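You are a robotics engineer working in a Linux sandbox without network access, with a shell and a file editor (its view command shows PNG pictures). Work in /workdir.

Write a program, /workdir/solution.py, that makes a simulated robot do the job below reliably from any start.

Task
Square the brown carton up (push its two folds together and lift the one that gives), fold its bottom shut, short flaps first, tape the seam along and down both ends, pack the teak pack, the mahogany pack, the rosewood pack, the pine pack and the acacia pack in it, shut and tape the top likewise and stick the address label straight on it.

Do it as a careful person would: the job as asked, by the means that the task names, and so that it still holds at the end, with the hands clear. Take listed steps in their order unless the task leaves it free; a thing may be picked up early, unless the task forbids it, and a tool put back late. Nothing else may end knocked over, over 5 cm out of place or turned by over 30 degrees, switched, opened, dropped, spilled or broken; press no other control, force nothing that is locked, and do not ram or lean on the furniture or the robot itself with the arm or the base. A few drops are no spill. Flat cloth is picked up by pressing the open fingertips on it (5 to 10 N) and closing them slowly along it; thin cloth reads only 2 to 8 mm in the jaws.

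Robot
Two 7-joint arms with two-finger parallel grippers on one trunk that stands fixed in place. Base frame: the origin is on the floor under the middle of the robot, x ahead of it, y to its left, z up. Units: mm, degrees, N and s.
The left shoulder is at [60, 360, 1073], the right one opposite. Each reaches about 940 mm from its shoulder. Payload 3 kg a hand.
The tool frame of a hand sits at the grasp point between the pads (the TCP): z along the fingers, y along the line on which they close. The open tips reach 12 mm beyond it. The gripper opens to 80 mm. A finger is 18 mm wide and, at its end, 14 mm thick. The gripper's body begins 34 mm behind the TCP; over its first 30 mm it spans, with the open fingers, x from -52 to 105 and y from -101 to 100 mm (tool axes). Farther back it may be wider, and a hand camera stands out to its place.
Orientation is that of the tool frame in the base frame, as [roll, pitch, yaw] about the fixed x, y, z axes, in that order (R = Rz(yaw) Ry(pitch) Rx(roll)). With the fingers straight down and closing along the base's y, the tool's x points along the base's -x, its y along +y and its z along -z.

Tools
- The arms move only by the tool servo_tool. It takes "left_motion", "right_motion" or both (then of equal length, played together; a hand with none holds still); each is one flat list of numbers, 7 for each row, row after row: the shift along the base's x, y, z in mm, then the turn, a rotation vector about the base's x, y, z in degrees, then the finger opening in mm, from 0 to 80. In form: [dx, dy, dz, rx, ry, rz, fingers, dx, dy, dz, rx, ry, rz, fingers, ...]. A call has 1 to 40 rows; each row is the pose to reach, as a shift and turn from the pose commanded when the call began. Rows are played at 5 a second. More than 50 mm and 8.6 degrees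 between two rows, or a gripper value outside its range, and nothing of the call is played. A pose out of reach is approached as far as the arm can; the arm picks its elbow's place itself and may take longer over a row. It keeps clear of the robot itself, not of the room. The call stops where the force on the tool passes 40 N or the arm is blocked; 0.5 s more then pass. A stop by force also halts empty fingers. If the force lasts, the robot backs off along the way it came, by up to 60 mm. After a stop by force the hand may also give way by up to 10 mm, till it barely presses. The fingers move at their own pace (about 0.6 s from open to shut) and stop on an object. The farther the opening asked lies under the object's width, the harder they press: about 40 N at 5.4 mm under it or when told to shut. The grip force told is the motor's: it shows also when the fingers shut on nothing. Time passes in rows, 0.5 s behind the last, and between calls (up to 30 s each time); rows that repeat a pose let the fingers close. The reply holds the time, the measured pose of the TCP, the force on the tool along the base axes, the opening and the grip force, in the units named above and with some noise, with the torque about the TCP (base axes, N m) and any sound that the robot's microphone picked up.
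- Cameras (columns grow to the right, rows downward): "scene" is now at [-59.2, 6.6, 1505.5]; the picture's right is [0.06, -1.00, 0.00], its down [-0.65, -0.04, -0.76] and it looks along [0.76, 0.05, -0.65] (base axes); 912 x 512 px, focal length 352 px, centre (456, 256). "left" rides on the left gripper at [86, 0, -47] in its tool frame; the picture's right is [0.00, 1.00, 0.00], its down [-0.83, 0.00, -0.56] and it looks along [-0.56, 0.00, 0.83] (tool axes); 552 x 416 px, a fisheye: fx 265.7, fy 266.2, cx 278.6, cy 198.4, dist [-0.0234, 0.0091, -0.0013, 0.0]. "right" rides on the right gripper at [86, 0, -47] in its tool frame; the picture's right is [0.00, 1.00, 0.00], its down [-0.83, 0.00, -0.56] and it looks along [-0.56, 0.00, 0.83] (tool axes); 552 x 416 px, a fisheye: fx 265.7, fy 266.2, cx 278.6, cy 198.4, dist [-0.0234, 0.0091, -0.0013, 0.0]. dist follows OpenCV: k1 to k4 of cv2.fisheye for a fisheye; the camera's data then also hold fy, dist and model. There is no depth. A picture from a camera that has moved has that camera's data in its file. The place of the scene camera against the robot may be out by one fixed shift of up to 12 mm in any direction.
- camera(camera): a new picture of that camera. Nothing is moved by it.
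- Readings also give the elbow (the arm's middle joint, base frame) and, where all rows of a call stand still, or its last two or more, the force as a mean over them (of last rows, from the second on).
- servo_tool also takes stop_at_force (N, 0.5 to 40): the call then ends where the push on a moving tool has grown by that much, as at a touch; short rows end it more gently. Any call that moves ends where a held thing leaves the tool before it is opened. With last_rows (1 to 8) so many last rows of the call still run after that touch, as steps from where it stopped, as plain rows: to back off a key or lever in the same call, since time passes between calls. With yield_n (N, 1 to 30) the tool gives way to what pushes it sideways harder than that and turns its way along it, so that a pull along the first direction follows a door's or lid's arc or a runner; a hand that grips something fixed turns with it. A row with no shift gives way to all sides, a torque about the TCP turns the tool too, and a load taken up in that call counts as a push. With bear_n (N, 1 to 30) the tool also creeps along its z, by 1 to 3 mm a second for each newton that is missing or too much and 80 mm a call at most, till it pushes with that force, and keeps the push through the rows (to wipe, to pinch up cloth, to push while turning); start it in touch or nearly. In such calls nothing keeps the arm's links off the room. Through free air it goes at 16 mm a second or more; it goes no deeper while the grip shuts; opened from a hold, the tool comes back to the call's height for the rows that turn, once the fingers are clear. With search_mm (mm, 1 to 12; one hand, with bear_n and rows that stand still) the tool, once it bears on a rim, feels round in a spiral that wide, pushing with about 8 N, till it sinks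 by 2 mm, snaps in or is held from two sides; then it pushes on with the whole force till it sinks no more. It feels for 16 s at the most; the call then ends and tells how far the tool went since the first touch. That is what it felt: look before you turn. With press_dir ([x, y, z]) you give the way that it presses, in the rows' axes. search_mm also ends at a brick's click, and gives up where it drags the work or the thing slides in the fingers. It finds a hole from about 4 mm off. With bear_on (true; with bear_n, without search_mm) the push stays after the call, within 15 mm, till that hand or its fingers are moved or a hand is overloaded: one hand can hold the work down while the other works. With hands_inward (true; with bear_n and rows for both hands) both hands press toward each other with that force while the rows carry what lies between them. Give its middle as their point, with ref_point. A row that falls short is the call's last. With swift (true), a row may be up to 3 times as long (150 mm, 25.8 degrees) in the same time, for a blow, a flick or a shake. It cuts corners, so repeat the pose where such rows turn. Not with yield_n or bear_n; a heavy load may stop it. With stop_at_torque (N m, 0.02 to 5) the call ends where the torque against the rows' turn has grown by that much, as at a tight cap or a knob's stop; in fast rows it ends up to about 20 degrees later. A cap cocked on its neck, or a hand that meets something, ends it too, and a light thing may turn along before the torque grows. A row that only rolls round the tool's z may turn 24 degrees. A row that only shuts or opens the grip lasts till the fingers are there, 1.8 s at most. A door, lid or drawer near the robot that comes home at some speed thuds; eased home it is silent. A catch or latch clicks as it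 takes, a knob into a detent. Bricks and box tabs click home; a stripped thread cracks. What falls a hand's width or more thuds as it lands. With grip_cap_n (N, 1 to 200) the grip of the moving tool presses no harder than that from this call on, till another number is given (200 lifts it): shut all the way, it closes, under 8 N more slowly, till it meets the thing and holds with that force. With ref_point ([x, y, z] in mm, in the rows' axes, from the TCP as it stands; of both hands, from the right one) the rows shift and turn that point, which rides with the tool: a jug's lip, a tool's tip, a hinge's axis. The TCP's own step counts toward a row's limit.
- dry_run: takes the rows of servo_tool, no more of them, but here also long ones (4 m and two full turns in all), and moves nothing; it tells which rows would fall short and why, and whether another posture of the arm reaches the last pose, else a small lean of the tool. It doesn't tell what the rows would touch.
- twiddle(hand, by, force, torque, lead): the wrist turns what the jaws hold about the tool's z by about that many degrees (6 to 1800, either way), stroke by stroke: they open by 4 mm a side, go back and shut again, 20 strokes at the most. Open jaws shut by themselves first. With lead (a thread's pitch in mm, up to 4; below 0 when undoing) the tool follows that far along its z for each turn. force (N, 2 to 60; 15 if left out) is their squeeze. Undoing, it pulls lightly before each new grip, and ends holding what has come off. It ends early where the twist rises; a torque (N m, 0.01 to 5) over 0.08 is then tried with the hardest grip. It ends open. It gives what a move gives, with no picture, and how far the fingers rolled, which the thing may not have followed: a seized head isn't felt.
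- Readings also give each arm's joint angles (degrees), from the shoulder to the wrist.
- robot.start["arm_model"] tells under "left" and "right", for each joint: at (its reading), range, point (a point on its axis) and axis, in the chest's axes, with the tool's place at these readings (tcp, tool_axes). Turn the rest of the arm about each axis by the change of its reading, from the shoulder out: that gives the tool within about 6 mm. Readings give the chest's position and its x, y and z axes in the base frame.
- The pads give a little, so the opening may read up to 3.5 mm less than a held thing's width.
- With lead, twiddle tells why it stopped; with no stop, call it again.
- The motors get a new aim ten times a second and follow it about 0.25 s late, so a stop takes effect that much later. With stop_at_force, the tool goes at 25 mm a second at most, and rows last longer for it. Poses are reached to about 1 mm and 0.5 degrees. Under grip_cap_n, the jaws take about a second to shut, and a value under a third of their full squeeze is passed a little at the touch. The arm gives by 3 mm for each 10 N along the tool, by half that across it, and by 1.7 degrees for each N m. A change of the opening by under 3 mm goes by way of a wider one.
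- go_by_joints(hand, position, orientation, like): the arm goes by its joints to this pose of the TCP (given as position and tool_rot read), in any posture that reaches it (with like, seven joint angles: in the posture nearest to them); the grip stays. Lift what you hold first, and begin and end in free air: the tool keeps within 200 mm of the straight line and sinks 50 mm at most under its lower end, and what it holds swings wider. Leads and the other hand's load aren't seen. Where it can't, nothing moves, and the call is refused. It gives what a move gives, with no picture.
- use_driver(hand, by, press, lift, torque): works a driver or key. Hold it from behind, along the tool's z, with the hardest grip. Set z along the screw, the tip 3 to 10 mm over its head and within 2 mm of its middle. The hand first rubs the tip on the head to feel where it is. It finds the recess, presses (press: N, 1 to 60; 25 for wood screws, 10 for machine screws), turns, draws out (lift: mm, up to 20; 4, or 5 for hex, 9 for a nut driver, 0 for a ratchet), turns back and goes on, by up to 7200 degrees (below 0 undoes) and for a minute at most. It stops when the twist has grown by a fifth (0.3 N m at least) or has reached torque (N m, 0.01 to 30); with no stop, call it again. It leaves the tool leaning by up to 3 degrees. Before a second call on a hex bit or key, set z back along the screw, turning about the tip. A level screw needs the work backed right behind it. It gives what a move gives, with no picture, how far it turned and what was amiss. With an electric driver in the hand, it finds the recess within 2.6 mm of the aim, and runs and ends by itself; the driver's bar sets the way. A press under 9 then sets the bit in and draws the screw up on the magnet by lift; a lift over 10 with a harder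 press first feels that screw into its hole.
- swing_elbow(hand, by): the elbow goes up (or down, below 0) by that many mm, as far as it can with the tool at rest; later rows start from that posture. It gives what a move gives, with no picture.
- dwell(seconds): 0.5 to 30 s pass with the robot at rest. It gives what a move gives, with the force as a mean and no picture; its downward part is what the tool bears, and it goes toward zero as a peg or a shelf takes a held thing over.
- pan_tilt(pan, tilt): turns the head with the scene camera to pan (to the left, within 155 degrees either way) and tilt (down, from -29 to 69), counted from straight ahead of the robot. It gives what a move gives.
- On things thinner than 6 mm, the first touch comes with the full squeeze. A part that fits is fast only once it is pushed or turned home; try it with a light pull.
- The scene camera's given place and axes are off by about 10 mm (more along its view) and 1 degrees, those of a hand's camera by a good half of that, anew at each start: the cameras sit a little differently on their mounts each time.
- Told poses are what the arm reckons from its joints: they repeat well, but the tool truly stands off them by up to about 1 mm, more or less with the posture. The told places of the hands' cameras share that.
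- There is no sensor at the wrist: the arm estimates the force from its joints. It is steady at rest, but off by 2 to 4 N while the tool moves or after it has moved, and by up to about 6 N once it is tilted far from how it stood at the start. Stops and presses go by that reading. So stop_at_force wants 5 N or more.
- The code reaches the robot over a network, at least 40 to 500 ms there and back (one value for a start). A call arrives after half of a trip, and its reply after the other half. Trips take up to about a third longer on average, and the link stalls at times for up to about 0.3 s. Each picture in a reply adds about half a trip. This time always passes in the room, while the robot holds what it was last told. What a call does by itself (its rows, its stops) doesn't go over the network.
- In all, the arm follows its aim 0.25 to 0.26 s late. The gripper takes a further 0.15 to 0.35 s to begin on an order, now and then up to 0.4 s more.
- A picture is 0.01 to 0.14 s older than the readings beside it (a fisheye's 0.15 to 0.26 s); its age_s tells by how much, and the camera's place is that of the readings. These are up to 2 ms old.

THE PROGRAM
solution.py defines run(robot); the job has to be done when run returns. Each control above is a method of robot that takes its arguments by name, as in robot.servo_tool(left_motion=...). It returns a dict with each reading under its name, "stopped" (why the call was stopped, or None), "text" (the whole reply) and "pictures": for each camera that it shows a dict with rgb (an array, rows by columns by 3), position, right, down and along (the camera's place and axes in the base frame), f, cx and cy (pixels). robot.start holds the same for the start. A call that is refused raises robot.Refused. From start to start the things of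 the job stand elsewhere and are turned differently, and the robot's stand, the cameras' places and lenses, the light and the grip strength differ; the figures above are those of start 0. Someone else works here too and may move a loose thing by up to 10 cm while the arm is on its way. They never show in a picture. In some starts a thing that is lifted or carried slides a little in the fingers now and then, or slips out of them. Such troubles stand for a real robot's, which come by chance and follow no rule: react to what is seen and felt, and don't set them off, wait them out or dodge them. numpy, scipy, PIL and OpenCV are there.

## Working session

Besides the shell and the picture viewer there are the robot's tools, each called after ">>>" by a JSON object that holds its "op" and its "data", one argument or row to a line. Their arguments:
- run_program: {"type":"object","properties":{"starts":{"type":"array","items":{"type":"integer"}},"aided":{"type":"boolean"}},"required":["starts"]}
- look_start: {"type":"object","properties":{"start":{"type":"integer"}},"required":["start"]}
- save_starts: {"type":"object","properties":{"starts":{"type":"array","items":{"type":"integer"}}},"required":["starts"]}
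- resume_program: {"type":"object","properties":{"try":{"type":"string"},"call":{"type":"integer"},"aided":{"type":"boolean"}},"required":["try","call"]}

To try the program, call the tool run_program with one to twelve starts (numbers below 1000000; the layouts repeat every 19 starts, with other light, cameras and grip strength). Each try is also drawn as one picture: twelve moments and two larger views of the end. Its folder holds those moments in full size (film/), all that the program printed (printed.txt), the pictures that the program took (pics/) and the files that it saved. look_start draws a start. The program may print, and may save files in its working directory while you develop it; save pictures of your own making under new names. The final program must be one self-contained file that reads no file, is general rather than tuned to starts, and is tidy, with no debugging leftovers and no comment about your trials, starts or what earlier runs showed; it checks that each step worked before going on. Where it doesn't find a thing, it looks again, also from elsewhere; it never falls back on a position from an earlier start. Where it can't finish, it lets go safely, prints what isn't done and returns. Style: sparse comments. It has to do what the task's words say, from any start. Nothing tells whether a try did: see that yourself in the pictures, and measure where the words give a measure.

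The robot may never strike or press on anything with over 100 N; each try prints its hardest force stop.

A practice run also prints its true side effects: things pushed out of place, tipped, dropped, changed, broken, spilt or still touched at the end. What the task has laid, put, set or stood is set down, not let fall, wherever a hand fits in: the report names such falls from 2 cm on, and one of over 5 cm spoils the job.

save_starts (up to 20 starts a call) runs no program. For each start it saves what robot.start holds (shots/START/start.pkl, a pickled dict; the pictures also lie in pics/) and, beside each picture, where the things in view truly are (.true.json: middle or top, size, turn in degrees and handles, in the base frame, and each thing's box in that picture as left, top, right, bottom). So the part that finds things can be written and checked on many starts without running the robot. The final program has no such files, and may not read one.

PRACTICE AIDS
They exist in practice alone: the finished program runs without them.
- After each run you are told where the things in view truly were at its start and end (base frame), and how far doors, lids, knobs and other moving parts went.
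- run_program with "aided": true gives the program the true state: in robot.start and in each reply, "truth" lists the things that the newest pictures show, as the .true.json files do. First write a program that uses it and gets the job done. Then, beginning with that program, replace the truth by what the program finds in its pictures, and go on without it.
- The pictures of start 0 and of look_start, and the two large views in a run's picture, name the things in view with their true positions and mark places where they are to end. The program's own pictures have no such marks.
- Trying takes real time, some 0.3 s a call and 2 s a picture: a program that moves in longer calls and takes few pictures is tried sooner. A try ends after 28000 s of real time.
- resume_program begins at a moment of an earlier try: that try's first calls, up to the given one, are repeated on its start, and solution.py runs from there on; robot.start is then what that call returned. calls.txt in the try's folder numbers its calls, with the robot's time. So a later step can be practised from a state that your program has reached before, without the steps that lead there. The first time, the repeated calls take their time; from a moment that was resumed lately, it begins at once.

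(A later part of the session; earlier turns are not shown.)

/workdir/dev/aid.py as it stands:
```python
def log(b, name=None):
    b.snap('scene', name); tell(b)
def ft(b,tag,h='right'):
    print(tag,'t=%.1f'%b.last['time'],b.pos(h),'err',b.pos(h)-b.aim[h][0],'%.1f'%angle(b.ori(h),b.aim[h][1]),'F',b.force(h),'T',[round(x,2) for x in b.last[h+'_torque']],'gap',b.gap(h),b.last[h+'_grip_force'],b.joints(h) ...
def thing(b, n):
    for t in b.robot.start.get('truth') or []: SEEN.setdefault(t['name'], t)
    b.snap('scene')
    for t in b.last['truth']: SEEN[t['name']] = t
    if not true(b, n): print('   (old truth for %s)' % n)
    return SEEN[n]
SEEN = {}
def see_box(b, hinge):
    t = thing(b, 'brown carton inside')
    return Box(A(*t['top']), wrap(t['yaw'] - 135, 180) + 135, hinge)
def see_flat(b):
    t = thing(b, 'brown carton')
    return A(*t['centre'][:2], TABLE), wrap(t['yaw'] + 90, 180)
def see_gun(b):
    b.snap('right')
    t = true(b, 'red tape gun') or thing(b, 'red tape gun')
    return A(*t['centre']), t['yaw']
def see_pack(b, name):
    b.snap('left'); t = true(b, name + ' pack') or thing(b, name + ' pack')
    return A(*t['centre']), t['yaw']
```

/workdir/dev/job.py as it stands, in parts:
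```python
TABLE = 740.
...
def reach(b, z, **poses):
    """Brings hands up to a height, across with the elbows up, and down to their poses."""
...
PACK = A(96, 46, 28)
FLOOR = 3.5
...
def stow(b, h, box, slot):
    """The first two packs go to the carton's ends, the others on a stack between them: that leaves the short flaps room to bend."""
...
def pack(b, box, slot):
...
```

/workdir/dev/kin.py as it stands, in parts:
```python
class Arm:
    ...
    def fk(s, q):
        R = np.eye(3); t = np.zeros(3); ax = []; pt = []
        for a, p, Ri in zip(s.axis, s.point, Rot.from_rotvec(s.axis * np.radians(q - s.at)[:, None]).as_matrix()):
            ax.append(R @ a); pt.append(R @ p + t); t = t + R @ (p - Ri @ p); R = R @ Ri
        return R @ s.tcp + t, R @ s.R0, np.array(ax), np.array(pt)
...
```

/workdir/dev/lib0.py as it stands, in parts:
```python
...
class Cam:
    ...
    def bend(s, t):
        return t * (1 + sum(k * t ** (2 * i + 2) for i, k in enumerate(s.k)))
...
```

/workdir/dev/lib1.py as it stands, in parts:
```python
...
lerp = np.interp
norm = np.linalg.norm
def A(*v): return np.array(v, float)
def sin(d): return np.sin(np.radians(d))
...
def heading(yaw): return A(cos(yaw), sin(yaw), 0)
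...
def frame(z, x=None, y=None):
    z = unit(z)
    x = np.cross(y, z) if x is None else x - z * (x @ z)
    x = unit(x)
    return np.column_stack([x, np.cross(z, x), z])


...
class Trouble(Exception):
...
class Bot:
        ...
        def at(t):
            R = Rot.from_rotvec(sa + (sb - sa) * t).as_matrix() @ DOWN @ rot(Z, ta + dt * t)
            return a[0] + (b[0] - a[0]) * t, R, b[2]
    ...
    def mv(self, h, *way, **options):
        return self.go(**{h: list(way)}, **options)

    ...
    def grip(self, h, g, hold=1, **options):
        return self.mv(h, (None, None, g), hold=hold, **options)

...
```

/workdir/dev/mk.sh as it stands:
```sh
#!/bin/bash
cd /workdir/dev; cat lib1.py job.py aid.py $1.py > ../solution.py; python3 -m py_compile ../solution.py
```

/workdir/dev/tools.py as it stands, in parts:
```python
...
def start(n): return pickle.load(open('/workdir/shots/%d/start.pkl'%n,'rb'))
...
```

```bash
cd /workdir/dev; cat job.py; cat f1.py; cat f3.py
```

```text
TABLE = 740.
LONG, WIDE, CARD = 121.5, 87., 1.75
PARK = {'left': (A(430, 470, 1100), DOWN, 80), 'right': (A(430, -470, 1100), DOWN, 80)}
SAFE = 1080.
PITCH = 19.


class Box:
    """A standing carton: its middle on the table, s along the seam to the left, n across it away from the robot."""

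    def __init__(self, c, yaw, hinge):
        self.c, self.yaw, self.hinge = A(c[0], c[1], TABLE), yaw, hinge
        self.s, self.n = heading(yaw), heading(yaw - 90)
        self.rim = self.c + Z * hinge
        self.top = self.rim + Z * 5.3


BOTTOM_UP, UPRIGHT = 183., 98.2


def at_height(pose, z): return (A(pose[0][0], pose[0][1], max(z, pose[0][2])),) + tuple(pose[1:])


def over(b, h, pose, z=SAFE):
    """Up, across and down to a pose."""
    return [at_height(b.aim[h], z), at_height(pose, z), pose]


def reach(b, z, **poses):
    """Brings hands up to a height, across with the elbows up, and down to their poses."""
    if any(b.aim[h][0][2] < z - 5 for h in poses):
        b.go(**{h: at_height(b.aim[h], z) for h in poses})
    b.elbows_up(*[h for h, p in poses.items() if angle(b.aim[h][1], p[1]) > 60])
    b.go(**{h: at_height(p, z) for h, p in poses.items()})
    b.elbows_up(*poses)
    if any(p[0][2] < z for p in poses.values()):
        b.go(**poses)


def park(b, *hands):
    b.go(**{h: [at_height(b.aim[h], SAFE), PARK[h]] for h in hands or HANDS})


def square(b, o, yaw):
    f, e = heading(yaw), heading(yaw + 90)

    def at_fold(side, a, z, tilt, g, ahead=0):
        R = frame(-Z * cos(tilt) - side * e * sin(tilt), x=side * e)
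        return o + e * a + f * ahead + Z * z - R @ A(-9, 0, 12), R, g

    def squeeze(t, pre):
        shift = 170 * (cos(2) - cos(t))
        tilt = lerp(t, [40, 64], [5, 21])
        return (at_fold(1, 120 + 3.5 * sin(t) - shift - pre, 1 + 18 * sin(tilt), tilt, 60),
                at_fold(-1, -121.5 - 170 * cos(t) - shift + pre, 170 * sin(t) - 1, -12, 30, -8))

    def lift(t, pre=None, down=None):
        pre = lerp(t, [6, 12, 25, 80, 92], [4, 6, 3, 2.5, 1]) if pre is None else pre
        down = lerp(t, [75, 88, 110, 130], [1, 7, 5, 3]) if down is None else down
        foot = -120 - 170 * (cos(2) - cos(min(t, 75)))
        rock, rise = lerp(t, [25, 75, 88, 100], [0, 12, 12, 0]), lerp(t, [25, 75, 88], [0, 12, 12])
        tilt, wall = max(5 + rise, min(t, 88) - 40), t + rock
        left = at_fold(1, foot + 240 * cos(rise) + 3.5 * sin(wall) - pre - 4 * sin(tilt), 2.6 + 240 * sin(rise), tilt, 60)
        u, v = e * cos(rock) + Z * sin(rock), Z * cos(rock) - e * sin(rock)
        R = frame(-v * cos(12) + u * sin(12), x=-f)
        touch = -3.5 * sin(wall) + (9 - 3.5 * cos(wall)) * .21 if wall < 78 else max((9 * cos(wall) - 3.5) / sin(wall), -9.2)
        corner = o + e * (foot - 170 * cos(t)) + Z * (3.5 + 170 * sin(t))
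        return left, (corner + u * (touch + pre) - v * (9 + down) - R @ A(0, -30, 12), R, 60)

    def both(pairs, **options):
        return b.go(left=[p[0] for p in pairs], right=[p[1] for p in pairs], **options)

    l, r = squeeze(2, -6)
    b.go(left=over(b, 'left', up(l, 20), 900), right=over(b, 'right', up(r, 20), 900))
    b.go(left=l, right=r, step=8)
    both([squeeze(2, 16)], step=4, hold=2); b.show('squeeze')
    both([squeeze(t, lerp(t, [4, 10, 22], [16, 9, 3])) for t in (3, 4, 5, 6, 7, 8, 10, 12, *range(13, 65, 3))], hold=1); b.show('open'); log(b)
    b.robot.dwell(seconds=6)
    back = [(squeeze(t, lerp(t, [12, 30], [-8, 0]))[0], squeeze(t, 0)[1]) for t in range(60, 11, -4)]
    both(back + [(back[-1][0], shifted(back[-1][1], -e * 6)), (back[-1][0], shifted(back[-1][1], Z * 70 - e * 6))]); log(b)
    l, r = lift(6, -8, 0)
    b.go(left=[l], right=[up(r, 70), up(r, 25), r], step=25); log(b)
    both([lift(t) for t in (6, *range(6, 88, 3), 88)], hold=1); b.show('lifted'); log(b); assert true(b,'brown carton left wall')['now']>60
    l = lift(88)[0]
    b.go(left=[shifted(l, e * a + Z * z) for a, z in ((0, -15), (8, -20), (25, -15), (50, 30), (150, 160))],
         right=[lift(t)[1] for t in (90, 93, 96, 100, 100)], step=12)
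    b.go(right=[lift(t)[1] for t in np.arange(100, 133, 2.5)], hold=2); b.show('over', 'r'); log(b)
    b.robot.dwell(seconds=15)
    b.go(right=[lift(t, -2, -2)[1] for t in range(130, 100, -5)] + [shifted(lift(100, -2, -2)[1], -e * 30 + Z * 4)]); log(b)
    b.mv('right', shifted(b.aim['right'], e * 70), step=8, hold=1)
    b.mv('right', shifted(b.aim['right'], -e * 15), shifted(b.aim['right'], -e * 15 + Z * 80)); log(b)


def wall_grip(c, n, tilt, lean):
    R = frame(-n * cos(tilt) - lean * sin(tilt), x=lean)
    return c - R @ A(9, 0, 12), R, 20


def roll(b, middle, yaw, grip, tilt, to, to_yaw):
    """Takes the carton by its end walls and turns it a quarter away from the robot; middle is that of the walls."""
    s, n = heading(yaw), heading(yaw - 90)

    def hands(pre, Q=np.eye(3), d=0):
        return [turned(wall_grip(middle + grip + s * k * (123.5 - pre), s * k, tilt, -n), middle, Q, d) for k in (1, -1)]

    l, r = hands(-40)
    reach(b, 1000, left=up(l, 30), right=up(r, 30))
    b.go(*hands(-15))
    b.go(*hands(7), step=6, hold=2); b.show('held'); log(b)
    rise, way = to[2] - middle[2], []
    for a in (0, 5, 15, 30, 45, 60, 75, 85, 90):
        z = lerp(a, [0, 15, 45, 75, 90], [max(860, middle[2] + 20), 905, 935, max(900, to[2] + 35), to[2] + 15])
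        k = lerp(a, [15, 85], [0, 1])
        way.append(hands(7, rot(Z, (to_yaw - yaw) * k) @ rot(s, a), (to - middle) * FLAT * k + Z * (z - middle[2])))
    b.go([w[0] for w in way], [w[1] for w in way], hold=1); b.show('rolled'); log(b)
    Q = rot(Z, to_yaw - yaw) @ rot(s, 90)
    b.go(*hands(7, Q, to - middle - Z), step=5, hold=1); b.show('down')
    b.go(*hands(-8, Q, to - middle - Z), step=5)
    l, r = hands(-40, Q, to - middle + Z * 30)
    b.go(left=[l, at_height(l, 1000)], right=[r, at_height(r, 1000)]); log(b)


def swing(b, box, c, yaw):
    """Turns the open carton by its near long flap."""
    P = (box.rim - box.n * WIDE + Z * 70, frame(-Z, x=box.s), 44)
    b.go(left=over(b, 'left', P, P[0][2] + 60), right=[at_height(b.aim['right'], SAFE), PARK['right']])
    b.grip('left', 0); b.show('pinch', 'l')
    P = (P[0] + Z, P[1], 0)
    b.mv('left', *[turned(P, box.c, rot(Z, (yaw - box.yaw) * t), (c - box.c) * FLAT * t) for t in np.linspace(0, 1, 20)], hold=1)
    b.grip('left', 44)
    b.mv('left', up(b.aim['left'], 60)); log(b)


def spin(b, box, c, by):
    """Turns the shut carton between both hands, a pair of walls at a time; returns it as it then stands."""
    first = 45 - 1.6 * bearing(c)
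    while by > 0:
        quarters = int(np.floor((box.yaw - first + 1) / 90))
        side = box.yaw - 90 * quarters
        turn, half = min(by, first + 90 - side), (WIDE if quarters % 2 else LONG) + CARD

        def hands(pre, t=0., lift=0):
            out = []
            for k in (1, -1):
                n = heading(side) * k
                R = frame(-Z * cos(8) - n * sin(8), x=n)
                P = (box.top + n * (half - pre) + Z * (lift - 24) - R @ A(-9, 0, 12), R, 70)
                out.append(turned(P, box.c, rot(Z, turn * t), (c - box.c) * t))
            return out

        reach(b, box.top[2] + 45, **dict(zip(HANDS, hands(-14))))
        way = [hands(4, t) for t in np.linspace(0, 1, int(turn / 6) + 2)]
        b.go(*hands(4), step=6, hold=1); b.show('spin')
        b.go([w[0] for w in way], [w[1] for w in way], hold=1)
        b.go(*map(list, zip(hands(-2, 1), hands(-14, 1), hands(-14, 1, 55))), step=25); log(b)
        box, by = Box(c, box.yaw + turn, box.hinge), by - turn
    return Box(box.c, wrap(box.yaw - 135, 180) + 135, box.hinge)


def fold_short(b, box, most, wait):
    def both(path, **options):
        ways = [[(box.rim + k * box.s * (LONG - a + 54) + box.n * 26 + Z * (h + 12), frame(-Z, x=-box.n), 80) for a, h in path] for k in (1, -1)]
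        return b.go(*ways, **options) if not options.pop('come', 0) else b.go(*[over(b, h, w[0], box.rim[2] + 130) for h, w in zip(HANDS, ways)])

    def touch(t):
        if t <= 90:
            d = lerp(t, [0, 90], [56, 45])
            return d * sin(t) - CARD * cos(t), d * cos(t) + CARD * sin(t)
        a = lerp(t, [90, 130, 150, 165], [45, 45, 32, 24])
        return a, CARD / sin(t) - (a - 14) * np.tan(np.radians(t - 90))

    both([(-25, 60)], come=1)
    both([(-6, 56)] + [touch(t) for t in (*range(0, 130, 6), *np.linspace(130, most, 8))], hold=2); b.show('short'); log(b)
    b.robot.dwell(seconds=wait)
    both([touch(t) for t in np.linspace(most, 90, 6)] + [(42, 20), (35, 50), (0, 120)], step=25); log(b)


def fold_long(b, box):
    def pose(k, t, pre, d=None):
        n, tilt = box.n * k, 30
        R = frame(-Z * cos(tilt) - n * sin(tilt), x=n)
        along, out = Z * cos(t) - n * sin(t), n * cos(t) + Z * sin(t)
        d = d or 58
        return box.rim + Z * 3.5 + n * WIDE + along * d + out * (CARD + 9 * abs(R[:, 0] @ out) - pre) - R[:, 2] * 12, R, 60

    def both(path, **options):
        return b.go(*[[pose(k, *p) for p in path] for k in (1, -1)], **options)

    b.go(*[over(b, h, pose(k, 0, -18), box.rim[2] + 135) for h, k in zip(HANDS, (1, -1))]); b.show('long ready')
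    both([(0, -5)] + [(t, 1) for t in range(0, 46, 5)], hold=1); b.show('long 45'); log(b)
    both([(t, 1) for t in range(50, 91, 5)] + [(90, 4)], hold=5); b.show('long 90'); log(b)
    both([(t, -3) for t in range(85, 36, -8)] + [(37, -25, 110)]); log(b)


def seam_hold(box, h):
    R = frame(-Z * cos(35) - box.s * sin(35), x=box.s)
    return box.top + box.s * 95 + Z * h - R @ A(9, 0, 12), R, 80


def side_hold(box, h, out=0):
    R = frame(-Z * cos(40) - box.n * sin(40), x=box.n)
    return box.top + box.n * (58 + out) - box.s * 10 + Z * h - R @ A(9, 0, 12), R, 60


def gun_grip(u, w, at, g=0):
    """The hand on the gun's handle, pitched so that the handle's end bears on the camera."""
    return at, frame(np.cross(u, w) * cos(PITCH) + u * sin(PITCH), x=-u), g


def slide_gun(b, gun, yaw, by):
    u, w = heading(yaw), heading(yaw - 90)
    P = (gun - u * 45 + w * 17 + Z * 17, frame(-Z, x=-u), 50)
    b.mv('right', *over(b, 'right', up(P, 50), 1000))
    b.mv('right', P, step=12, hold=1)
    b.grip('right', 0, hold=2); b.show('slide', 'r')
    b.mv('right', shifted(P, by)[:2], step=8, hold=1)
    b.grip('right', 50)
    b.mv('right', up(b.aim['right'], 60))


def tape(b, box, gun, gun_yaw, whole):
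    s, n = box.s, box.n
    u, w = heading(gun_yaw), heading(gun_yaw - 90)
    rest = gun_grip(u, w, gun - u * 38 + w * 17, 50)

    def roller(a, z, lean):
        u, w = s * sin(lean) - Z * cos(lean), s * cos(lean) + Z * sin(lean)
        return gun_grip(u, w, box.top + s * a + Z * z - u * 179 - w * 33)

    hold = seam_hold if whole else side_hold
    end = LONG + CARD + 13
    begin = -85 if whole else 35
    beside = shifted(roller(-20, 60, -20), -n * 190)
    high = [at_height(rest, 960)[:2], (A(650, beside[0][1] - 60, max(1060, beside[0][2])), rest[1]), beside]
    reach(b, box.top[2] + 130, left=hold(box, 65))
    b.go(left=hold(box, -7), step=10)
    for attempt in range(4):
        at, yaw = see_gun(b)
        u, w = heading(yaw), heading(yaw - 90)
        P = gun_grip(u, w, at - u * 38 + w * 17, 50)
        reach(b, 950, right=up(P, 70))
        b.go(right=P, step=12, hold=1)
        b.grip('right', 0, hold=3); b.show('gun')
        try:
            b.mv('right', up(P, 60)[:2], step=10)
            b.mv('right', *high, roller(begin, 60, -10), roller(begin, 22, -10), hold=1); ft(b, 'start'); log(b)
            break
        except Slip:
            b.show('slipped', 'r')
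            b.grip('right', 60)
            b.mv('right', at_height(b.aim['right'], 950))
    b.mv('right', roller(begin, 9.5, -10), step=3, hold=3); ft(b, 'touch')
    if whole:
        b.mv('right', roller(15, 9.5, -10), step=8, hold=1); ft(b, 'half'); assert 'rip' in b.last['text']
        b.mv('left', seam_hold(box, 5), shifted(seam_hold(box, 40), s * 25), shifted(seam_hold(box, 60), s * 30 + n * 150), side_hold(box, 50, 45), side_hold(box, 8), step=30)
        b.mv('left', side_hold(box, -7), step=5, hold=1); b.show('side'); log(b)
    b.mv('right', roller(end - 18, 9.5, -10), step=8, hold=1); ft(b, 'edge')
    corner = [roller(end - 13 + 14.5 * sin(a), 14.5 * cos(a), -10 - 80 * a / 90) for a in (0, 22, 45, 68, 90)]
    b.mv('right', *corner, roller(end + 1, -8, -90), hold=1); ft(b, 'round')
    b.mv('right', roller(end - 4, -8, -90), step=2, hold=2); ft(b, 'wall')
    b.mv('right', roller(end - 4, -50, -90), step=4, hold=2); ft(b, 'down'); log(b)
    b.mv('right', roller(end + 3, -54, -60), roller(end + 1, -54, -48))
    for depth, lean in ((3, -42), (7, -40), (11, -38)):
        b.mv('right', roller(end - depth, -54, lean), step=4, turn=3, hold=1); ft(b, 'cut %d' % lean)
        if 'snap' in b.last['text']:
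            break
    b.mv('right', roller(end + 30, -45, lean), roller(end + 30, 60, -30), step=25); ft(b, 'away')
    b.mv('right', shifted(roller(end - 30, 70, -25), -n * 120), *high[::-1], up(rest, 25)[:2])
    b.go(left=[side_hold(box, 40, 15), up(side_hold(box, 40, 15), 40)], right=up(rest, 1)[:2], step=8, hold=1); ft(b, 'rest')
    b.grip('right', 50)
    b.mv('right', at_height(b.aim['right'], box.top[2] + 60))
    log(b, 'taped%d' % whole)


def seal(b, box, place, gun):
    fold_short(b, box, *((160, 3) if box.hinge == BOTTOM_UP else (140, 20)))
    swing(b, see_box(b, box.hinge), place, 0)
    box = see_box(b, box.hinge)
    fold_long(b, box)
    slide_gun(b, *gun, heading(gun[1] + 90) * 40)
    gun = gun[0] + heading(gun[1] + 90) * 40, gun[1]
    tape(b, see_box(b, box.hinge), *gun, True)
    box = spin(b, see_box(b, box.hinge), place, 180)
    tape(b, box, *gun, False)
    return box


WOODS = ('teak', 'mahogany', 'rosewood', 'pine', 'acacia')
PACK = A(96, 46, 28)
FLOOR = 3.5
NEAR = 785.


def span(b, h, p): return norm((p - b.shoulder[h])[:2])


def draw_in(b, h, at, to):
    """Slides a far pack nearer under the fingertips."""
    out = unit((at - b.shoulder[h]) * FLAT)
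    tilt = lerp(span(b, h, at), [790, 830, 860, 885], [8, 18, 30, 42])
    R = frame(-Z * cos(tilt) + out * sin(tilt), x=out)

    def tip(p, z): return A(p[0], p[1], TABLE + PACK[2] + z) - R @ A(-9, 0, 12), R, 6

    reach(b, 960, **{h: tip(at - out * 90, 90)})
    b.mv(h, tip(at - out * 20, 25), tip(at, 6))
    b.mv(h, tip(at, -4), step=4, hold=1); ft(b, 'press', h)
    b.mv(h, tip(to, -4), step=10, hold=1); ft(b, 'drawn', h); log(b)
    b.mv(h, tip(to, 10), tip(to - out * 20, 120), step=25)


def grasp_pack(b, h, at, yaw):
    poses = [(A(at[0], at[1], TABLE + 18), frame(-Z, x=heading(yaw + k)), 66) for k in (0, 180)]
    P = min(poses, key=lambda p: abs(b.posture(h, *p[:2])[2] + 20))
    reach(b, 960, **{h: up(P, 40)})
    b.mv(h, P, step=15, hold=1)
    b.grip(h, 0, hold=3); ft(b, 'pack', h)
    b.mv(h, up(P, 50)[:2], step=12)


def stow(b, h, box, slot):
    """The first two packs go to the carton's ends, the others on a stack between them: that leaves the short flaps room to bend."""
    k = (1, -1, 0, 0, 0)[slot]

    def inside(a, z, tilt=0, g=None):
        return box.c + box.n * 26.5 + box.s * k * a + Z * z, frame(-Z * cos(tilt) + box.s * k * sin(tilt), x=-box.n), g

    tilt = 12 * abs(k)
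    low = FLOOR + (22.4 if k else 18 + PACK[2] * (slot - 2)) - .5
    reach(b, 975, **{h: inside(0, 200)})
    b.mv(h, inside(0, 155))
    if b.mv(h, inside(0, 120), step=5, stop_at_force=8): ft(b, 'caught', h); raise Trouble('caught')
    b.mv(h, inside(0, max(70, low + 10)), inside(24, low + 10, tilt), step=20); ft(b, 'in', h)
    b.mv(h, inside(24, low, tilt), step=4, hold=1); ft(b, 'down', h); log(b, 'down%d' % slot)
    b.grip(h, 60)
    if k:
        b.mv(h, inside(24, 56, tilt), inside(0, 56), inside(-15, 56, 0, 0), step=20, hold=2)
        b.mv(h, inside(-15, 23), step=12, hold=1); ft(b, 'beside', h)
        b.mv(h, inside(17, 23), step=8)
        b.mv(h, *[inside(17, 23, 0, g) for g in (20, 40, 60, 72, 80)], hold=2); ft(b, 'pushed', h)
        b.mv(h, inside(0, 26, 0, 60))
    b.mv(h, inside(0, 235), step=30); log(b, 'out%d' % slot)


def pack(b, box, slot):
    name = WOODS[slot]
    for attempt in range(5):
        at, yaw = see_pack(b, name); print(name, at, yaw)
        h = min(HANDS, key=lambda h: span(b, h, at))
        if span(b, h, at) > NEAR + 5:
            draw_in(b, h, at, at - unit((at - b.shoulder[h]) * FLAT) * (span(b, h, at) - NEAR + 10))
            continue
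        try:
            grasp_pack(b, h, at, yaw)
            return stow(b, h, box, slot)
        except Slip:
            b.grip(h, 66)
            b.mv(h, at_height(b.aim[h], 975))
def run(robot):
    b=Bot(robot)
    park(b)
    o,yaw=see_flat(b); gun=see_gun(b); print(o,yaw,gun)
    place=A(675,o[1]-65,TABLE)
    square(b,o,yaw)
    o2,y2=see_flat(b); print(o2,y2)
    roll(b,o2+Z*88.5-heading(y2+90)*5,y2+90,Z*52-heading(y2+90)*3,25,place+Z*137,90)
    box=seal(b,see_box(b,BOTTOM_UP),place,gun)
    box=spin(b,box,place,90)
    roll(b,box.c+Z*135,box.yaw,Z*5,25,place+Z*88.5+X*42,90)
    roll(b,place+Z*88.5+X*42,90,Z*52-X*25,25,place+Z*53.3,90)
    park(b); log(b)
def run(robot):
    b=Bot(robot); box=Box(A(676,-50,0),90,UPRIGHT)
    for k in range(5):
        pack(b,box,k)
        b.snap('left','in%d'%k); print([(t['name'][:4],t['centre'],t['yaw'],t['tilt']) for t in b.last['truth'] if 'pack' in t['name'] and t['centre'][1]<100])
    place=A(675,-50,TABLE)
    fold_short(b, box, 140, 20)
    swing(b, box, place, 0)
    box=Box(place,180,UPRIGHT)
    fold_long(b, box)
```

```bash
cd /workdir; ls runs | tail -5; ls runs/046_start6 runs/046_start6/film; cat runs/046_start6/printed.txt; cat dev/tools.py dev/mock.py dev/scan.py dev/sim.py dev/last2.sh dev/mont.py
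```

```text
042_start6
043_start6
044_start6
045_start6
046_start6
runs/046_start6:
calls.txt
film
film.png
pics
printed.txt
solution.py

runs/046_start6/film:
00_192s.png
01_203s.png
02_228s.png
03_240s.png
04_253s.png
05_285s.png
06_302s.png
07_337s.png
08_356s.png
09_376s.png
10_416s.png
11_419s.png
teak [581. 299. 754.] 86.0
pack t=404.1 [581.7 299.  757.8] err [ 0.7  0.  -0.2] 0.1 F [-0.3 -0.8 -0.3] T [0.11, -0.17, 0.26] gap 45.8 20.8 [ 14  31  -6 130   9  19 -94] []
in t=417.8 [707.1 -27.1 784.5] err [ 4.6 -1.1  9.1] 1.0 F [-0.3 -0.5 -0.7] T [-0.19, -0.11, 0.19] gap 45.8 21.4 [ 41  65 -14  59   3  63  33] []
  STOP stopped in row 4 (left hand): the arm was blocked (forearm on something outside); the commanded pose is now the measured one []
Traceback (most recent call last):
  File "solution.py", line 571, in run
    pack(b,box,k)
    ~~~~^^^^^^^^^
  File "solution.py", line 540, in pack
    return stow(b, h, box, slot)
  File "solution.py", line 519, in stow
    b.mv(h, inside(24, low, tilt), step=4, hold=1); ft(b, 'down', h); log(b, 'down%d' % slot)
    ~~~~^^^^^^^^^^^^^^^^^^^^^^^^^^^^^^^^^^^^^^^^^^
  File "solution.py", line 139, in mv
    return self.go(**{h: list(way)}, **options)
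           ~~~~~~~^^^^^^^^^^^^^^^^^^^^^^^^^^^^^
  File "solution.py", line 116, in go
    return self.play({h: r + r[-1:] * hold for h, r in rows.items()}, **options)
           ~~~~~~~~~^^^^^^^^^^^^^^^^^^^^^^^^^^^^^^^^^^^^^^^^^^^^^^^^^^^^^^^^^^^^
  File "solution.py", line 135, in play
    raise Trouble(why)
<run_path>.Trouble: stopped in row 4 (left hand): the arm was blocked (forearm on something outside); the commanded pose is now the measured one
import sys; sys.path.insert(0,'/workdir/dev')
from lib0 import *
def load(f):
    if f.endswith('.pkl'): d=pickle.load(open(f,'rb'))
    else:
        d=json.load(open(f[:-4]+'.json')); d['rgb']=cv2.imread(f)[:,:,::-1].copy()
    c=Cam(d); c.truth=d.get('truth'); return c
def grid(cam,o,u,v,ur,vr,res=.5,step=20,gamma=1):
    im=cam.flat(o,u,v,ur,vr,res).copy()
    im=(255*(im/255.)**gamma).astype(np.uint8)
    ov=im.copy()
    for a in range(int(np.ceil(ur[0]/step))*step,int(ur[1]),step):
        x=int(round((a-ur[0])/res)); cv2.line(ov,(x,0),(x,im.shape[0]),(0,255,255),1)
    for b in range(int(np.ceil(vr[0]/step))*step,int(vr[1]),step):
        y=int(round((b-vr[0])/res)); cv2.line(ov,(0,y),(im.shape[1],y),(0,255,255),1)
    im=cv2.addWeighted(im,.75,ov,.25,0)
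    for a in range(int(np.ceil(ur[0]/step))*step,int(ur[1]),step):
        x=int(round((a-ur[0])/res)); cv2.putText(im,str(a),(x-10,10),0,.33,(255,255,0),1)
    for b in range(int(np.ceil(vr[0]/step))*step,int(vr[1]),step):
        y=int(round((b-vr[0])/res)); cv2.putText(im,str(b),(0,y+3),0,.33,(255,255,0),1)
    return im
def save(ims,cols=None,f='/workdir/pics/m.png'):
    if not isinstance(ims,list): ims=[ims]
    cols=cols or len(ims); h=max(i.shape[0] for i in ims); w=max(i.shape[1] for i in ims)
    W=np.zeros((h*((len(ims)+cols-1)//cols),w*cols,3),np.uint8)
    for k,i in enumerate(ims): W[(k//cols)*h:(k//cols)*h+i.shape[0],(k%cols)*w:(k%cols)*w+i.shape[1]]=i
    cv2.imwrite(f,W[:,:,::-1])
exec(open('/workdir/dev/kin.py').read())
def start(n): return pickle.load(open('/workdir/shots/%d/start.pkl'%n,'rb'))
def truth(n):
    out={}
    for c in ('left','right','scene'):
        for t in json.load(open('/workdir/shots/%d/pics/000_%s.true.json'%(n,c)))['things']: out[t['name']]=t
    return out
sin=lambda d: np.sin(np.radians(d)); cos=lambda d: np.cos(np.radians(d))
# kinematic stand-in for the robot (dev only)
import pickle, numpy as np
from scipy.spatial.transform import Rotation as Rot
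def unit(v): return np.asarray(v,float)/np.linalg.norm(v)
exec(open('/workdir/dev/kin.py').read())
def step(arm,p,R,q,pull=0.,w=np.ones(7)):
    q=q.copy(); mid=(arm.lo+arm.hi)/2; half=(arm.hi-arm.lo)/2
    for i in range(30):
        P,Q,ax,pt=arm.fk(q)
        e=np.r_[(p-P)/1000,Rot.from_matrix(R@Q.T).as_rotvec()*.3]
        if i and np.abs(e).max()<2e-4: break
        J=np.r_[np.cross(ax,P-pt).T/1000,ax.T*.3]
        ww=w.copy()
        for _ in range(3):
            Ji=(J*ww).T@np.linalg.inv((J*ww)@J.T+1e-5*np.eye(6))
            dq=np.degrees(Ji@e)
            if i==0 and pull: dq+=(np.eye(7)-Ji@J)@(-pull*(q-arm.rest))
            dq*=min(1,8/max(np.abs(dq).max(),1e-9))
            hit=((q+dq<arm.lo)|(q+dq>arm.hi))&(ww>0)
            if not hit.any(): break
            ww[hit]=0
        q=np.clip(q+dq,arm.lo,arm.hi)
    return q,np.linalg.norm(e[:3])*1000,np.degrees(np.linalg.norm(e[3:])/.3)
class Mock:
    class Refused(Exception): pass
    def __init__(s,n,pull=0.):
        s.start=pickle.load(open('/workdir/shots/%d/start.pkl'%n,'rb')); s.pull=pull
        s.arm={h:Arm(s.start,h) for h in ('left','right')}
        s.q={h:np.array(s.start[h+'_joint angles'],float) for h in s.arm}
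        for h in s.arm: s.arm[h].rest=np.array([0,0,0,110,0,50,0.])
        s.cmd={h:s.arm[h].fk(s.q[h])[:2] for h in s.arm}; s.g={h:80 for h in s.arm}; s.t=0; s.trace=[]; s.bad=[]
    def reply(s,text=''):
        r={'time':s.t,'stopped':None,'text':text,'pictures':{}}
        for h in s.arm:
            p,R=s.cmd[h]
            r.update({h+'_position':list(p),h+'_tool_rot':list(Rot.from_matrix(R).as_euler('xyz',degrees=True)),h+'_joint angles':list(s.q[h]),h+'_finger_gap':s.g[h],h+'_contact_force':[0,0,0],h+'_torque':[0,0,0],h+'_grip_force':0,h+'_elbow':list(s.arm[h].fk(s.q[h])[3][3])})
        return r
    def servo_tool(s,left_motion=None,right_motion=None,**k):
        M={h:np.reshape(m,(-1,7)) for h,m in (('left',left_motion),('right',right_motion)) if m is not None}
        base=dict(s.cmd)
        for i in range(len(next(iter(M.values())))):
            for h,m in M.items():
                p=base[h][0]+m[i,:3]; R=Rot.from_rotvec(m[i,3:6],degrees=True).as_matrix()@base[h][1]
                s.q[h],ep,er=step(s.arm[h],p,R,s.q[h],s.pull); s.cmd[h]=(p,R); s.g[h]=m[i,6]
                if ep>2 or er>1.5: s.bad.append((round(s.t,1),h,p.round(),round(ep),round(er),s.q[h].round()))
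            s.t+=.2; s.trace.append((s.t,dict(s.q)))
        s.t+=.7
        return s.reply()
    def dwell(s,seconds): s.t+=seconds; return s.reply()
    def swing_elbow(s,hand,by):
        a=s.arm[hand]; q=s.q[hand]; z0=a.fk(q)[3][3][2]
        for i in range(150):
            P,Q,ax,pt=a.fk(q); J=np.r_[np.cross(ax,P-pt).T/1000,ax.T*.3]; N=np.linalg.svd(J)[2][-1]
            g=(np.cross(ax[:3],pt[3]-pt[:3])[:,2]@N[:3])*np.sign(by)
            if abs(g)<4 or abs(pt[3][2]-z0)>=abs(by): break
            q2,ep,er=step(a,*s.cmd[hand],q+N*np.sign(g)*2)
            if ep>1 or (q2<=a.lo+.5).any() or (q2>=a.hi-.5).any(): break
            q=q2
        s.q[hand]=q; s.t+=1.5
        return s.reply()
import sys; sys.path.insert(0,'/workdir/dev')
from mock import Mock
import re
exec(re.sub(r'; assert .*','',open('/workdir/solution.py').read()))
def log(b,name=None): pass
def ft(b,tag): pass
Bot.show=lambda *a: None
def margins(m):
    w={}
    for t,q in m.trace:
        for h in HANDS:
            a=m.arm[h]; d=np.minimum(q[h]-a.lo,a.hi-q[h]); d[3]=min(q[h][3]-30,174-q[h][3])
            if d.min()<w.get(h,(99,))[0]: w[h]=(int(d.min()),'q%d'%(d.argmin()+1))
    return ' '.join('%s%3d%s'%(h[0],*w[h]) for h in w)+('!' if m.bad else ' ')
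import sys; sys.path.insert(0,'/workdir/dev')
from mock import Mock
import json
from tools import truth
import re
exec(re.sub(r'; assert .*','',open('/workdir/solution.py').read()))
V=len(sys.argv)==2
def log(b,name=None): pass
def see_flat(b):
    st['k']+=1
    return (A(*T['brown carton']['centre'][:2],740)-heading(yaw0+90)*(70 if st['k']>1 else 0),yaw0)
def see_gun(b): return A(*T['red tape gun']['centre']),T['red tape gun']['yaw']
def see_box(b,h): return Box(st['c'],st['yaw'],h)
def wrapf(name,f):
    g=globals()[name]
    def w(b,*a): r=g(b,*a); f(*a); return r
    globals()[name]=w
wrapf('roll',lambda m,y,g,t,to,ty: st.update(c=to,yaw=ty))
wrapf('swing',lambda box,c,y: st.update(c=c,yaw=180+y))
def show(s,tag='',hands='lr'):
    m=s.robot; w={}
    for t,q in m.trace:
        for h in HANDS:
            a=m.arm[h]; d=np.minimum(q[h]-a.lo,a.hi-q[h]); d[3]=min(q[h][3]-30,174-q[h][3])
            if d.min()<w.get(h,(8,))[0]: w[h]=(int(d.min()),'q%d'%(d.argmin()+1))
    if V or w or m.bad: print('  %-10s %5.0f'%(tag,m.t),*[s.joints(h).round().astype(int) for h in HANDS],w,m.bad[:1])
    m.trace.clear(); m.bad.clear()
Bot.show=show
def ft(b,tag): b.show(tag)
for n in map(int,sys.argv[1:]):
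    T=truth(n); print('layout',n)
    if 'brown carton' not in T: T['brown carton']={'centre':[722,{3:105,4:45,18:130}.get(n,100),742],'yaw':-90}
    if 'red tape gun' not in T: T['red tape gun']={'centre':[760,T['brown carton']['centre'][1]-378,769],'yaw':0}
    yaw0=wrap(T['brown carton']['yaw']+90,180); st={'k':0}
    run(Mock(n))
#!/bin/bash
cd /workdir; cat $(ls -d runs/*|tail -1)/printed.txt | cut -c1-${1:-200}
import sys
from PIL import Image, ImageDraw
# usage: mont.py out cols scale rot files...
out,cols,sc,ro=sys.argv[1],int(sys.argv[2]),float(sys.argv[3]),int(sys.argv[4])
ims=[]
for f in sys.argv[5:]:
    crop=None
    if '@' in f: f,c=f.split('@'); crop=tuple(map(int,c.split(',')))
    im=Image.open(f).convert('RGB')
    if crop: im=im.crop(crop)
    if ro: im=im.rotate(ro,expand=True)
    im=im.resize((int(im.width*sc),int(im.height*sc)),Image.LANCZOS)
    ImageDraw.Draw(im).text((4,4),f.split('/')[-1],fill=(255,255,0)); ims.append(im)
w=max(i.width for i in ims);h=max(i.height for i in ims)
W=Image.new('RGB',(w*cols,h*((len(ims)+cols-1)//cols)))
for k,i in enumerate(ims): W.paste(i,((k%cols)*w,(k//cols)*h))
W.save(out)
```

View /workdir/start0/pics/000_scene.png

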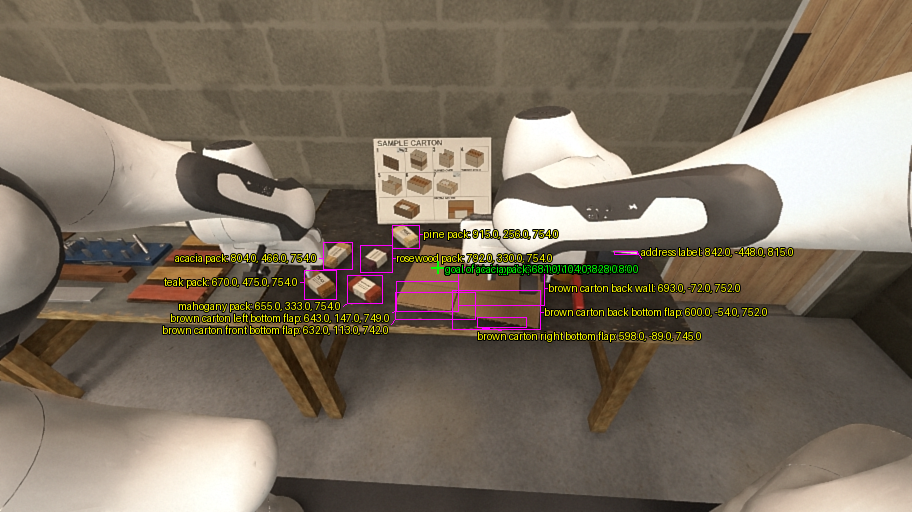

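```bash
cd /workdir; python3 -c "
from PIL import Image
for f in ['10_416s','11_419s']: print(Image.open('runs/046_start6/film/%s.png'%f).size)
print(Image.open('runs/046_start6/film.png').size)"; python3 dev/mont.py pics/m.png 2 1 0 runs/046_start6/film/10_416s.png runs/046_start6/film/11_419s.png; cat dev/kin.py; sed -n 1,132p dev/lib0.py | grep -n "class Cam" -A45
```

```text
(640, 400)
(640, 400)
(1280, 1000)
class Arm:
    def __init__(s, start, h):
        m = start['arm_model'][h]
        C = np.array(start['chest axes'], float).T; o = np.array(start['chest position'], float)
        s.at = np.array(m['at']); s.lo, s.hi = np.array(m['range']).T
        s.axis = np.array([unit(C @ a) for a in m['axis']]); s.point = o + np.array(m['point']) @ C.T
        s.tcp = o + C @ m['tcp']; s.R0 = Rot.from_matrix(C @ np.array(m['tool_axes']).T).as_matrix()
    def fk(s, q):
        R = np.eye(3); t = np.zeros(3); ax = []; pt = []
        for a, p, Ri in zip(s.axis, s.point, Rot.from_rotvec(s.axis * np.radians(q - s.at)[:, None]).as_matrix()):
            ax.append(R @ a); pt.append(R @ p + t); t = t + R @ (p - Ri @ p); R = R @ Ri
        return R @ s.tcp + t, R @ s.R0, np.array(ax), np.array(pt)
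    def ik(s, p, R, q, n=60, margin=3):
        q = np.array(q, float); mid = (s.lo + s.hi) / 2; half = (s.hi - s.lo) / 2
        for i in range(n):
            P, Q, ax, pt = s.fk(q)
            e = np.r_[(p - P) / 300, Rot.from_matrix(R @ Q.T).as_rotvec()]
            if np.abs(e).max() < 1e-3: break
            J = np.r_[np.cross(ax, P - pt).T / 300, ax.T]
            u = (q - mid) / half
            w = np.ones(7)
            for _ in range(2):
                Jw = J * w
                dq = np.degrees(w * (Jw.T @ np.linalg.solve(Jw @ Jw.T + 1e-3 * np.eye(6), e)))
                w = np.where((np.abs(u) > .8) & (dq * u > 0), np.clip((1 - margin / half - np.abs(u)) * 5, 0, 1), 1)
            q = np.clip(q + dq * min(1, 15 / np.abs(dq).max()), s.lo + margin, s.hi - margin)
        return q, np.linalg.norm(e[:3]) * 300, np.degrees(np.linalg.norm(e[3:]))
96:class Cam:
97-    def __init__(s, pic):
98-        s.rgb = pic['rgb']; s.o = np.array(pic['position'], float)
99-        s.R = np.column_stack([pic['right'], pic['down'], pic['along']])
100-        s.f = A(pic['f'], pic.get('fy', pic['f'])); s.c = A(pic['cx'], pic['cy'])
101-        s.k = np.array(pic['dist']) if pic.get('model') == 'fisheye' else None
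102-    def bend(s, t):
103-        return t * (1 + sum(k * t ** (2 * i + 2) for i, k in enumerate(s.k)))
104-    def px(s, P):
105-        q = (np.asarray(P, float) - s.o) @ s.R
106-        if s.k is None: return q[..., :2] / np.maximum(q[..., 2:], 1e-6) * s.f + s.c
107-        r = np.linalg.norm(q[..., :2], axis=-1, keepdims=True) + 1e-9
108-        return q[..., :2] / r * s.bend(np.arctan2(r, q[..., 2:])) * s.f + s.c
109-    def ray(s, uv):
110-        m = (np.asarray(uv, float) - s.c) / s.f
111-        r = np.linalg.norm(m, axis=-1, keepdims=True) + 1e-9
112-        if s.k is None: t = np.arctan(r)
113-        else:
114-            t = r.copy()
115-            for _ in range(8): t += r - s.bend(t)
116-        return np.concatenate([m / r * np.sin(t), np.cos(t)], -1) @ s.R.T
117-    def on(s, uv, p, n=Z):
118-        d = s.ray(uv); return s.o + d * (((p - s.o) @ n) / (d @ n))[..., None]
119-    def flat(s, o, u, v, ur, vr, res=1.):
120-        a, b = np.meshgrid(np.arange(ur[0], ur[1], res), np.arange(vr[0], vr[1], res))
121-        m = s.px(o + a[..., None] * u + b[..., None] * v).astype(np.float32)
122-        return cv2.remap(s.rgb, m[..., 0], m[..., 1], cv2.INTER_LINEAR)
123-
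124-def tell(rep):
125-    out = []
126-    for t in rep.get('truth') or []:
127-        n = t['name'].replace('brown carton', 'C')
128-        if 'now' in t: out.append('%s %.0f' % (n[2:].replace(' flap', '').replace('bottom', 'B').replace('top', 'T'), t['now']))
129-        elif n == 'C': out.append('C %s yaw %s tilt %s' % (t['centre'], t['yaw'], t['tilt']))
130-        elif n == 'C inside': out.append('in %s %s' % (t['top'], t['yaw']))
131-        elif 'gun' in n: out.append('gun %s %s %s' % (t['centre'], t['yaw'], t['tilt']))
132-    print('    T:', '; '.join(sorted(out)))
```

View /workdir/runs/046_start6/film.png

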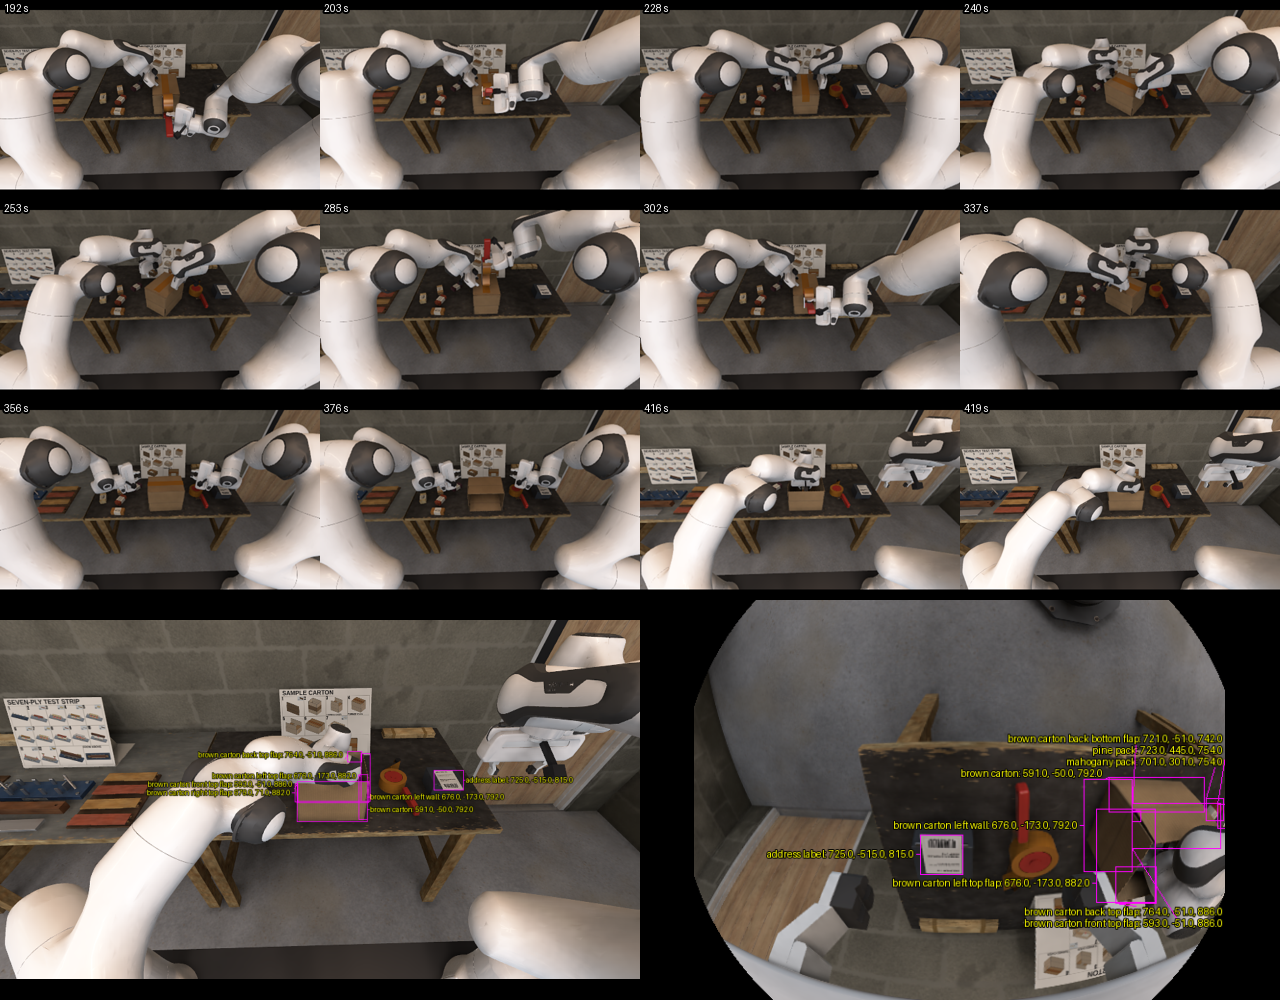

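```bash
cd /workdir/dev; python3 - <<'EOF'
from tools import *
a=Arm(start(6),'left')
q=np.array([41,65,-14,59,3,63,33.])
P,R,ax,pt=a.fk(q)
print(P,R.round(2)); print(pt.round(0)); print(ax.round(2))
W=pt[5]; 
# wrist centre = intersection of axes 5 and 6
M=np.column_stack([ax[4],-ax[5]]); t=np.linalg.lstsq(M,pt[5]-pt[4],rcond=None)[0]; W=pt[4]+ax[4]*t[0]; print('W',W)
for name,p0,p1 in (('near',A(591,-171,929),A(591,71,929)),('left',A(591,71,924),A(761,71,924))):
    for u in np.linspace(0,1,13):
        p=p0+(p1-p0)*u; d=p-W; al=d@ax[4]
        print(name,p.round(),'along',round(al),'j6',round(d@ax[5]),'perp',round(d@np.cross(ax[4],ax[5])),'r',round(np.linalg.norm(d-al*ax[4])), 'tool',((p-P)@R).round())
EOF
tail -5 ../runs/046_start6/calls.txt | cut -c1-300
```

```text
[708.6 -23.9 783.7] [[-1.  -0.   0. ]
 [-0.   1.   0.2]
 [-0.   0.2 -1. ]]
[[  60.  360. 1073.]
 [  60.  360. 1073.]
 [ 276.  172. 1207.]
 [ 315.  165. 1134.]
 [ 633.  -19.  995.]
 [ 633.  -19.  995.]
 [ 708.  -44.  882.]]
[[ 0.   0.  -1. ]
 [ 0.7  0.8  0. ]
 [-0.7  0.6 -0.4]
 [ 0.6  0.8  0.2]
 [-0.8  0.4  0.5]
 [ 0.5  0.8  0.2]
 [-0.  -0.2  1. ]]
W [632.7 -19.4 995.4]
near [ 591. -171.  929.] along -62 j6 -159 perp 6 r 159 tool [ 117. -114. -173.]
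near [ 591. -151.  929.] along -54 j6 -142 perp 15 r 143 tool [ 117.  -94. -169.]
near [ 591. -131.  929.] along -46 j6 -126 perp 23 r 128 tool [ 116.  -74. -165.]
near [ 591. -110.  929.] along -39 j6 -109 perp 32 r 114 tool [ 116.  -55. -161.]
near [591. -90. 929.] along -31 j6 -93 perp 40 r 101 tool [ 116.  -35. -157.]
near [591. -70. 929.] along -23 j6 -76 perp 49 r 90 tool [ 116.  -15. -153.]
near [591. -50. 929.] along -16 j6 -59 perp 57 r 83 tool [ 116.    5. -149.]
near [591. -30. 929.] along -8 j6 -43 perp 66 r 79 tool [ 116.   24. -145.]
near [591. -10. 929.] along 0 j6 -26 perp 75 r 79 tool [ 116.   44. -140.]
near [591.  10. 929.] along 7 j6 -10 perp 83 r 84 tool [ 116.   64. -136.]
near [591.  31. 929.] along 15 j6 7 perp 92 r 92 tool [ 116.   84. -132.]
near [591.  51. 929.] along 23 j6 24 perp 100 r 103 tool [ 116.  103. -128.]
near [591.  71. 929.] along 30 j6 40 perp 109 r 116 tool [ 116.  123. -124.]
left [591.  71. 924.] along 28 j6 39 perp 113 r 119 tool [ 116.  122. -119.]
left [605.  71. 924.] along 17 j6 47 perp 107 r 117 tool [ 102.  122. -119.]
left [619.  71. 924.] along 6 j6 55 perp 102 r 116 tool [  88.  122. -119.]
left [634.  71. 924.] along -4 j6 62 perp 97 r 115 tool [  73.  122. -119.]
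left [648.  71. 924.] along -15 j6 70 perp 92 r 115 tool [  59.  122. -119.]
left [662.  71. 924.] along -26 j6 78 perp 86 r 116 tool [  45.  122. -118.]
left [676.  71. 924.] along -37 j6 85 perp 81 r 118 tool [  31.  122. -118.]
left [690.  71. 924.] along -47 j6 93 perp 76 r 120 tool [  17.  122. -118.]
left [704.  71. 924.] along -58 j6 101 perp 70 r 123 tool [   3.  122. -118.]
left [718.  71. 924.] along -69 j6 108 perp 65 r 126 tool [ -12.  121. -118.]
left [733.  71. 924.] along -79 j6 116 perp 60 r 130 tool [ -26.  121. -118.]
left [747.  71. 924.] along -90 j6 123 perp 55 r 135 tool [ -40.  121. -118.]
left [761.  71. 924.] along -101 j6 131 perp 49 r 140 tool [ -54.  121. -118.]
231 413.0 s servo_tool
232 413.9 s servo_tool
233 415.9 s servo_tool
234 417.8 s servo_tool
235 419.1 s servo_tool
```

```bash
cd /workdir/dev
python3 - <<'EOF'
s=open('job.py').read()
i=s.index('def stow('); j=s.index('def pack(')
s=s[:i]+'''def stow(b, h, box, slot):
    """The first two packs go to the carton's ends, the others on a stack between them: that leaves the short flaps room to bend."""
    inward = box.s * (-1 if h == 'left' else 1)

    def inside(a, z, g=None, off=26.5, lean=0):
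        tilt = lerp(a, [17, 26], [0, 8])
        return box.c + box.n * off + inward * a + Z * z, frame(-Z + inward * sin(tilt) - box.n * sin(lean), x=-box.n), g

    reach(b, 975, **{h: inside(0, 185, off=12, lean=6)})
    if b.mv(h, inside(0, 146, off=12, lean=6), inside(0, 146, off=33, lean=6), inside(0, 118, off=31, lean=3), step=5, stop_at_force=8):
        ft(b, 'caught', h); raise Trouble('caught')
    a = (26, -21, 0, 0, 0)[slot]
    low = FLOOR + 25 + (3.5 if a else PACK[2] * (slot - 2))
    b.mv(h, inside(0, max(70, low + 10)), inside(a, low + 10), step=20, hold=1); ft(b, 'in', h)
    b.mv(h, inside(a, low), step=4, hold=1); ft(b, 'down', h); log(b, 'down%d' % slot)
    b.grip(h, 58)
    if a:
        back, on = (-19, 17) if a > 0 else (26, -19)
        b.mv(h, inside(a, 55), inside(back, 55, 0), step=20, hold=2)
        b.mv(h, inside(back, 34), step=8, hold=1); ft(b, 'beside', h)
        b.mv(h, inside(on, 34), step=8)
        b.mv(h, *[inside(on, 34, g) for g in (20, 40, 60, 72, 80)], hold=2); ft(b, 'pushed', h)
        b.mv(h, inside(0, 36, 60))
    b.mv(h, inside(0, 235), step=30); log(b, 'out%d' % slot)


'''+s[j:]
s=s.replace("A(at[0], at[1], TABLE + 18), frame(-Z, x=heading(yaw + k)), 66)","A(at[0], at[1], TABLE + 25), frame(-Z, x=heading(yaw + k)), 66)")
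open('job.py','w').write(s)
EOF
./mk.sh f3
```

```text
(no output)
```

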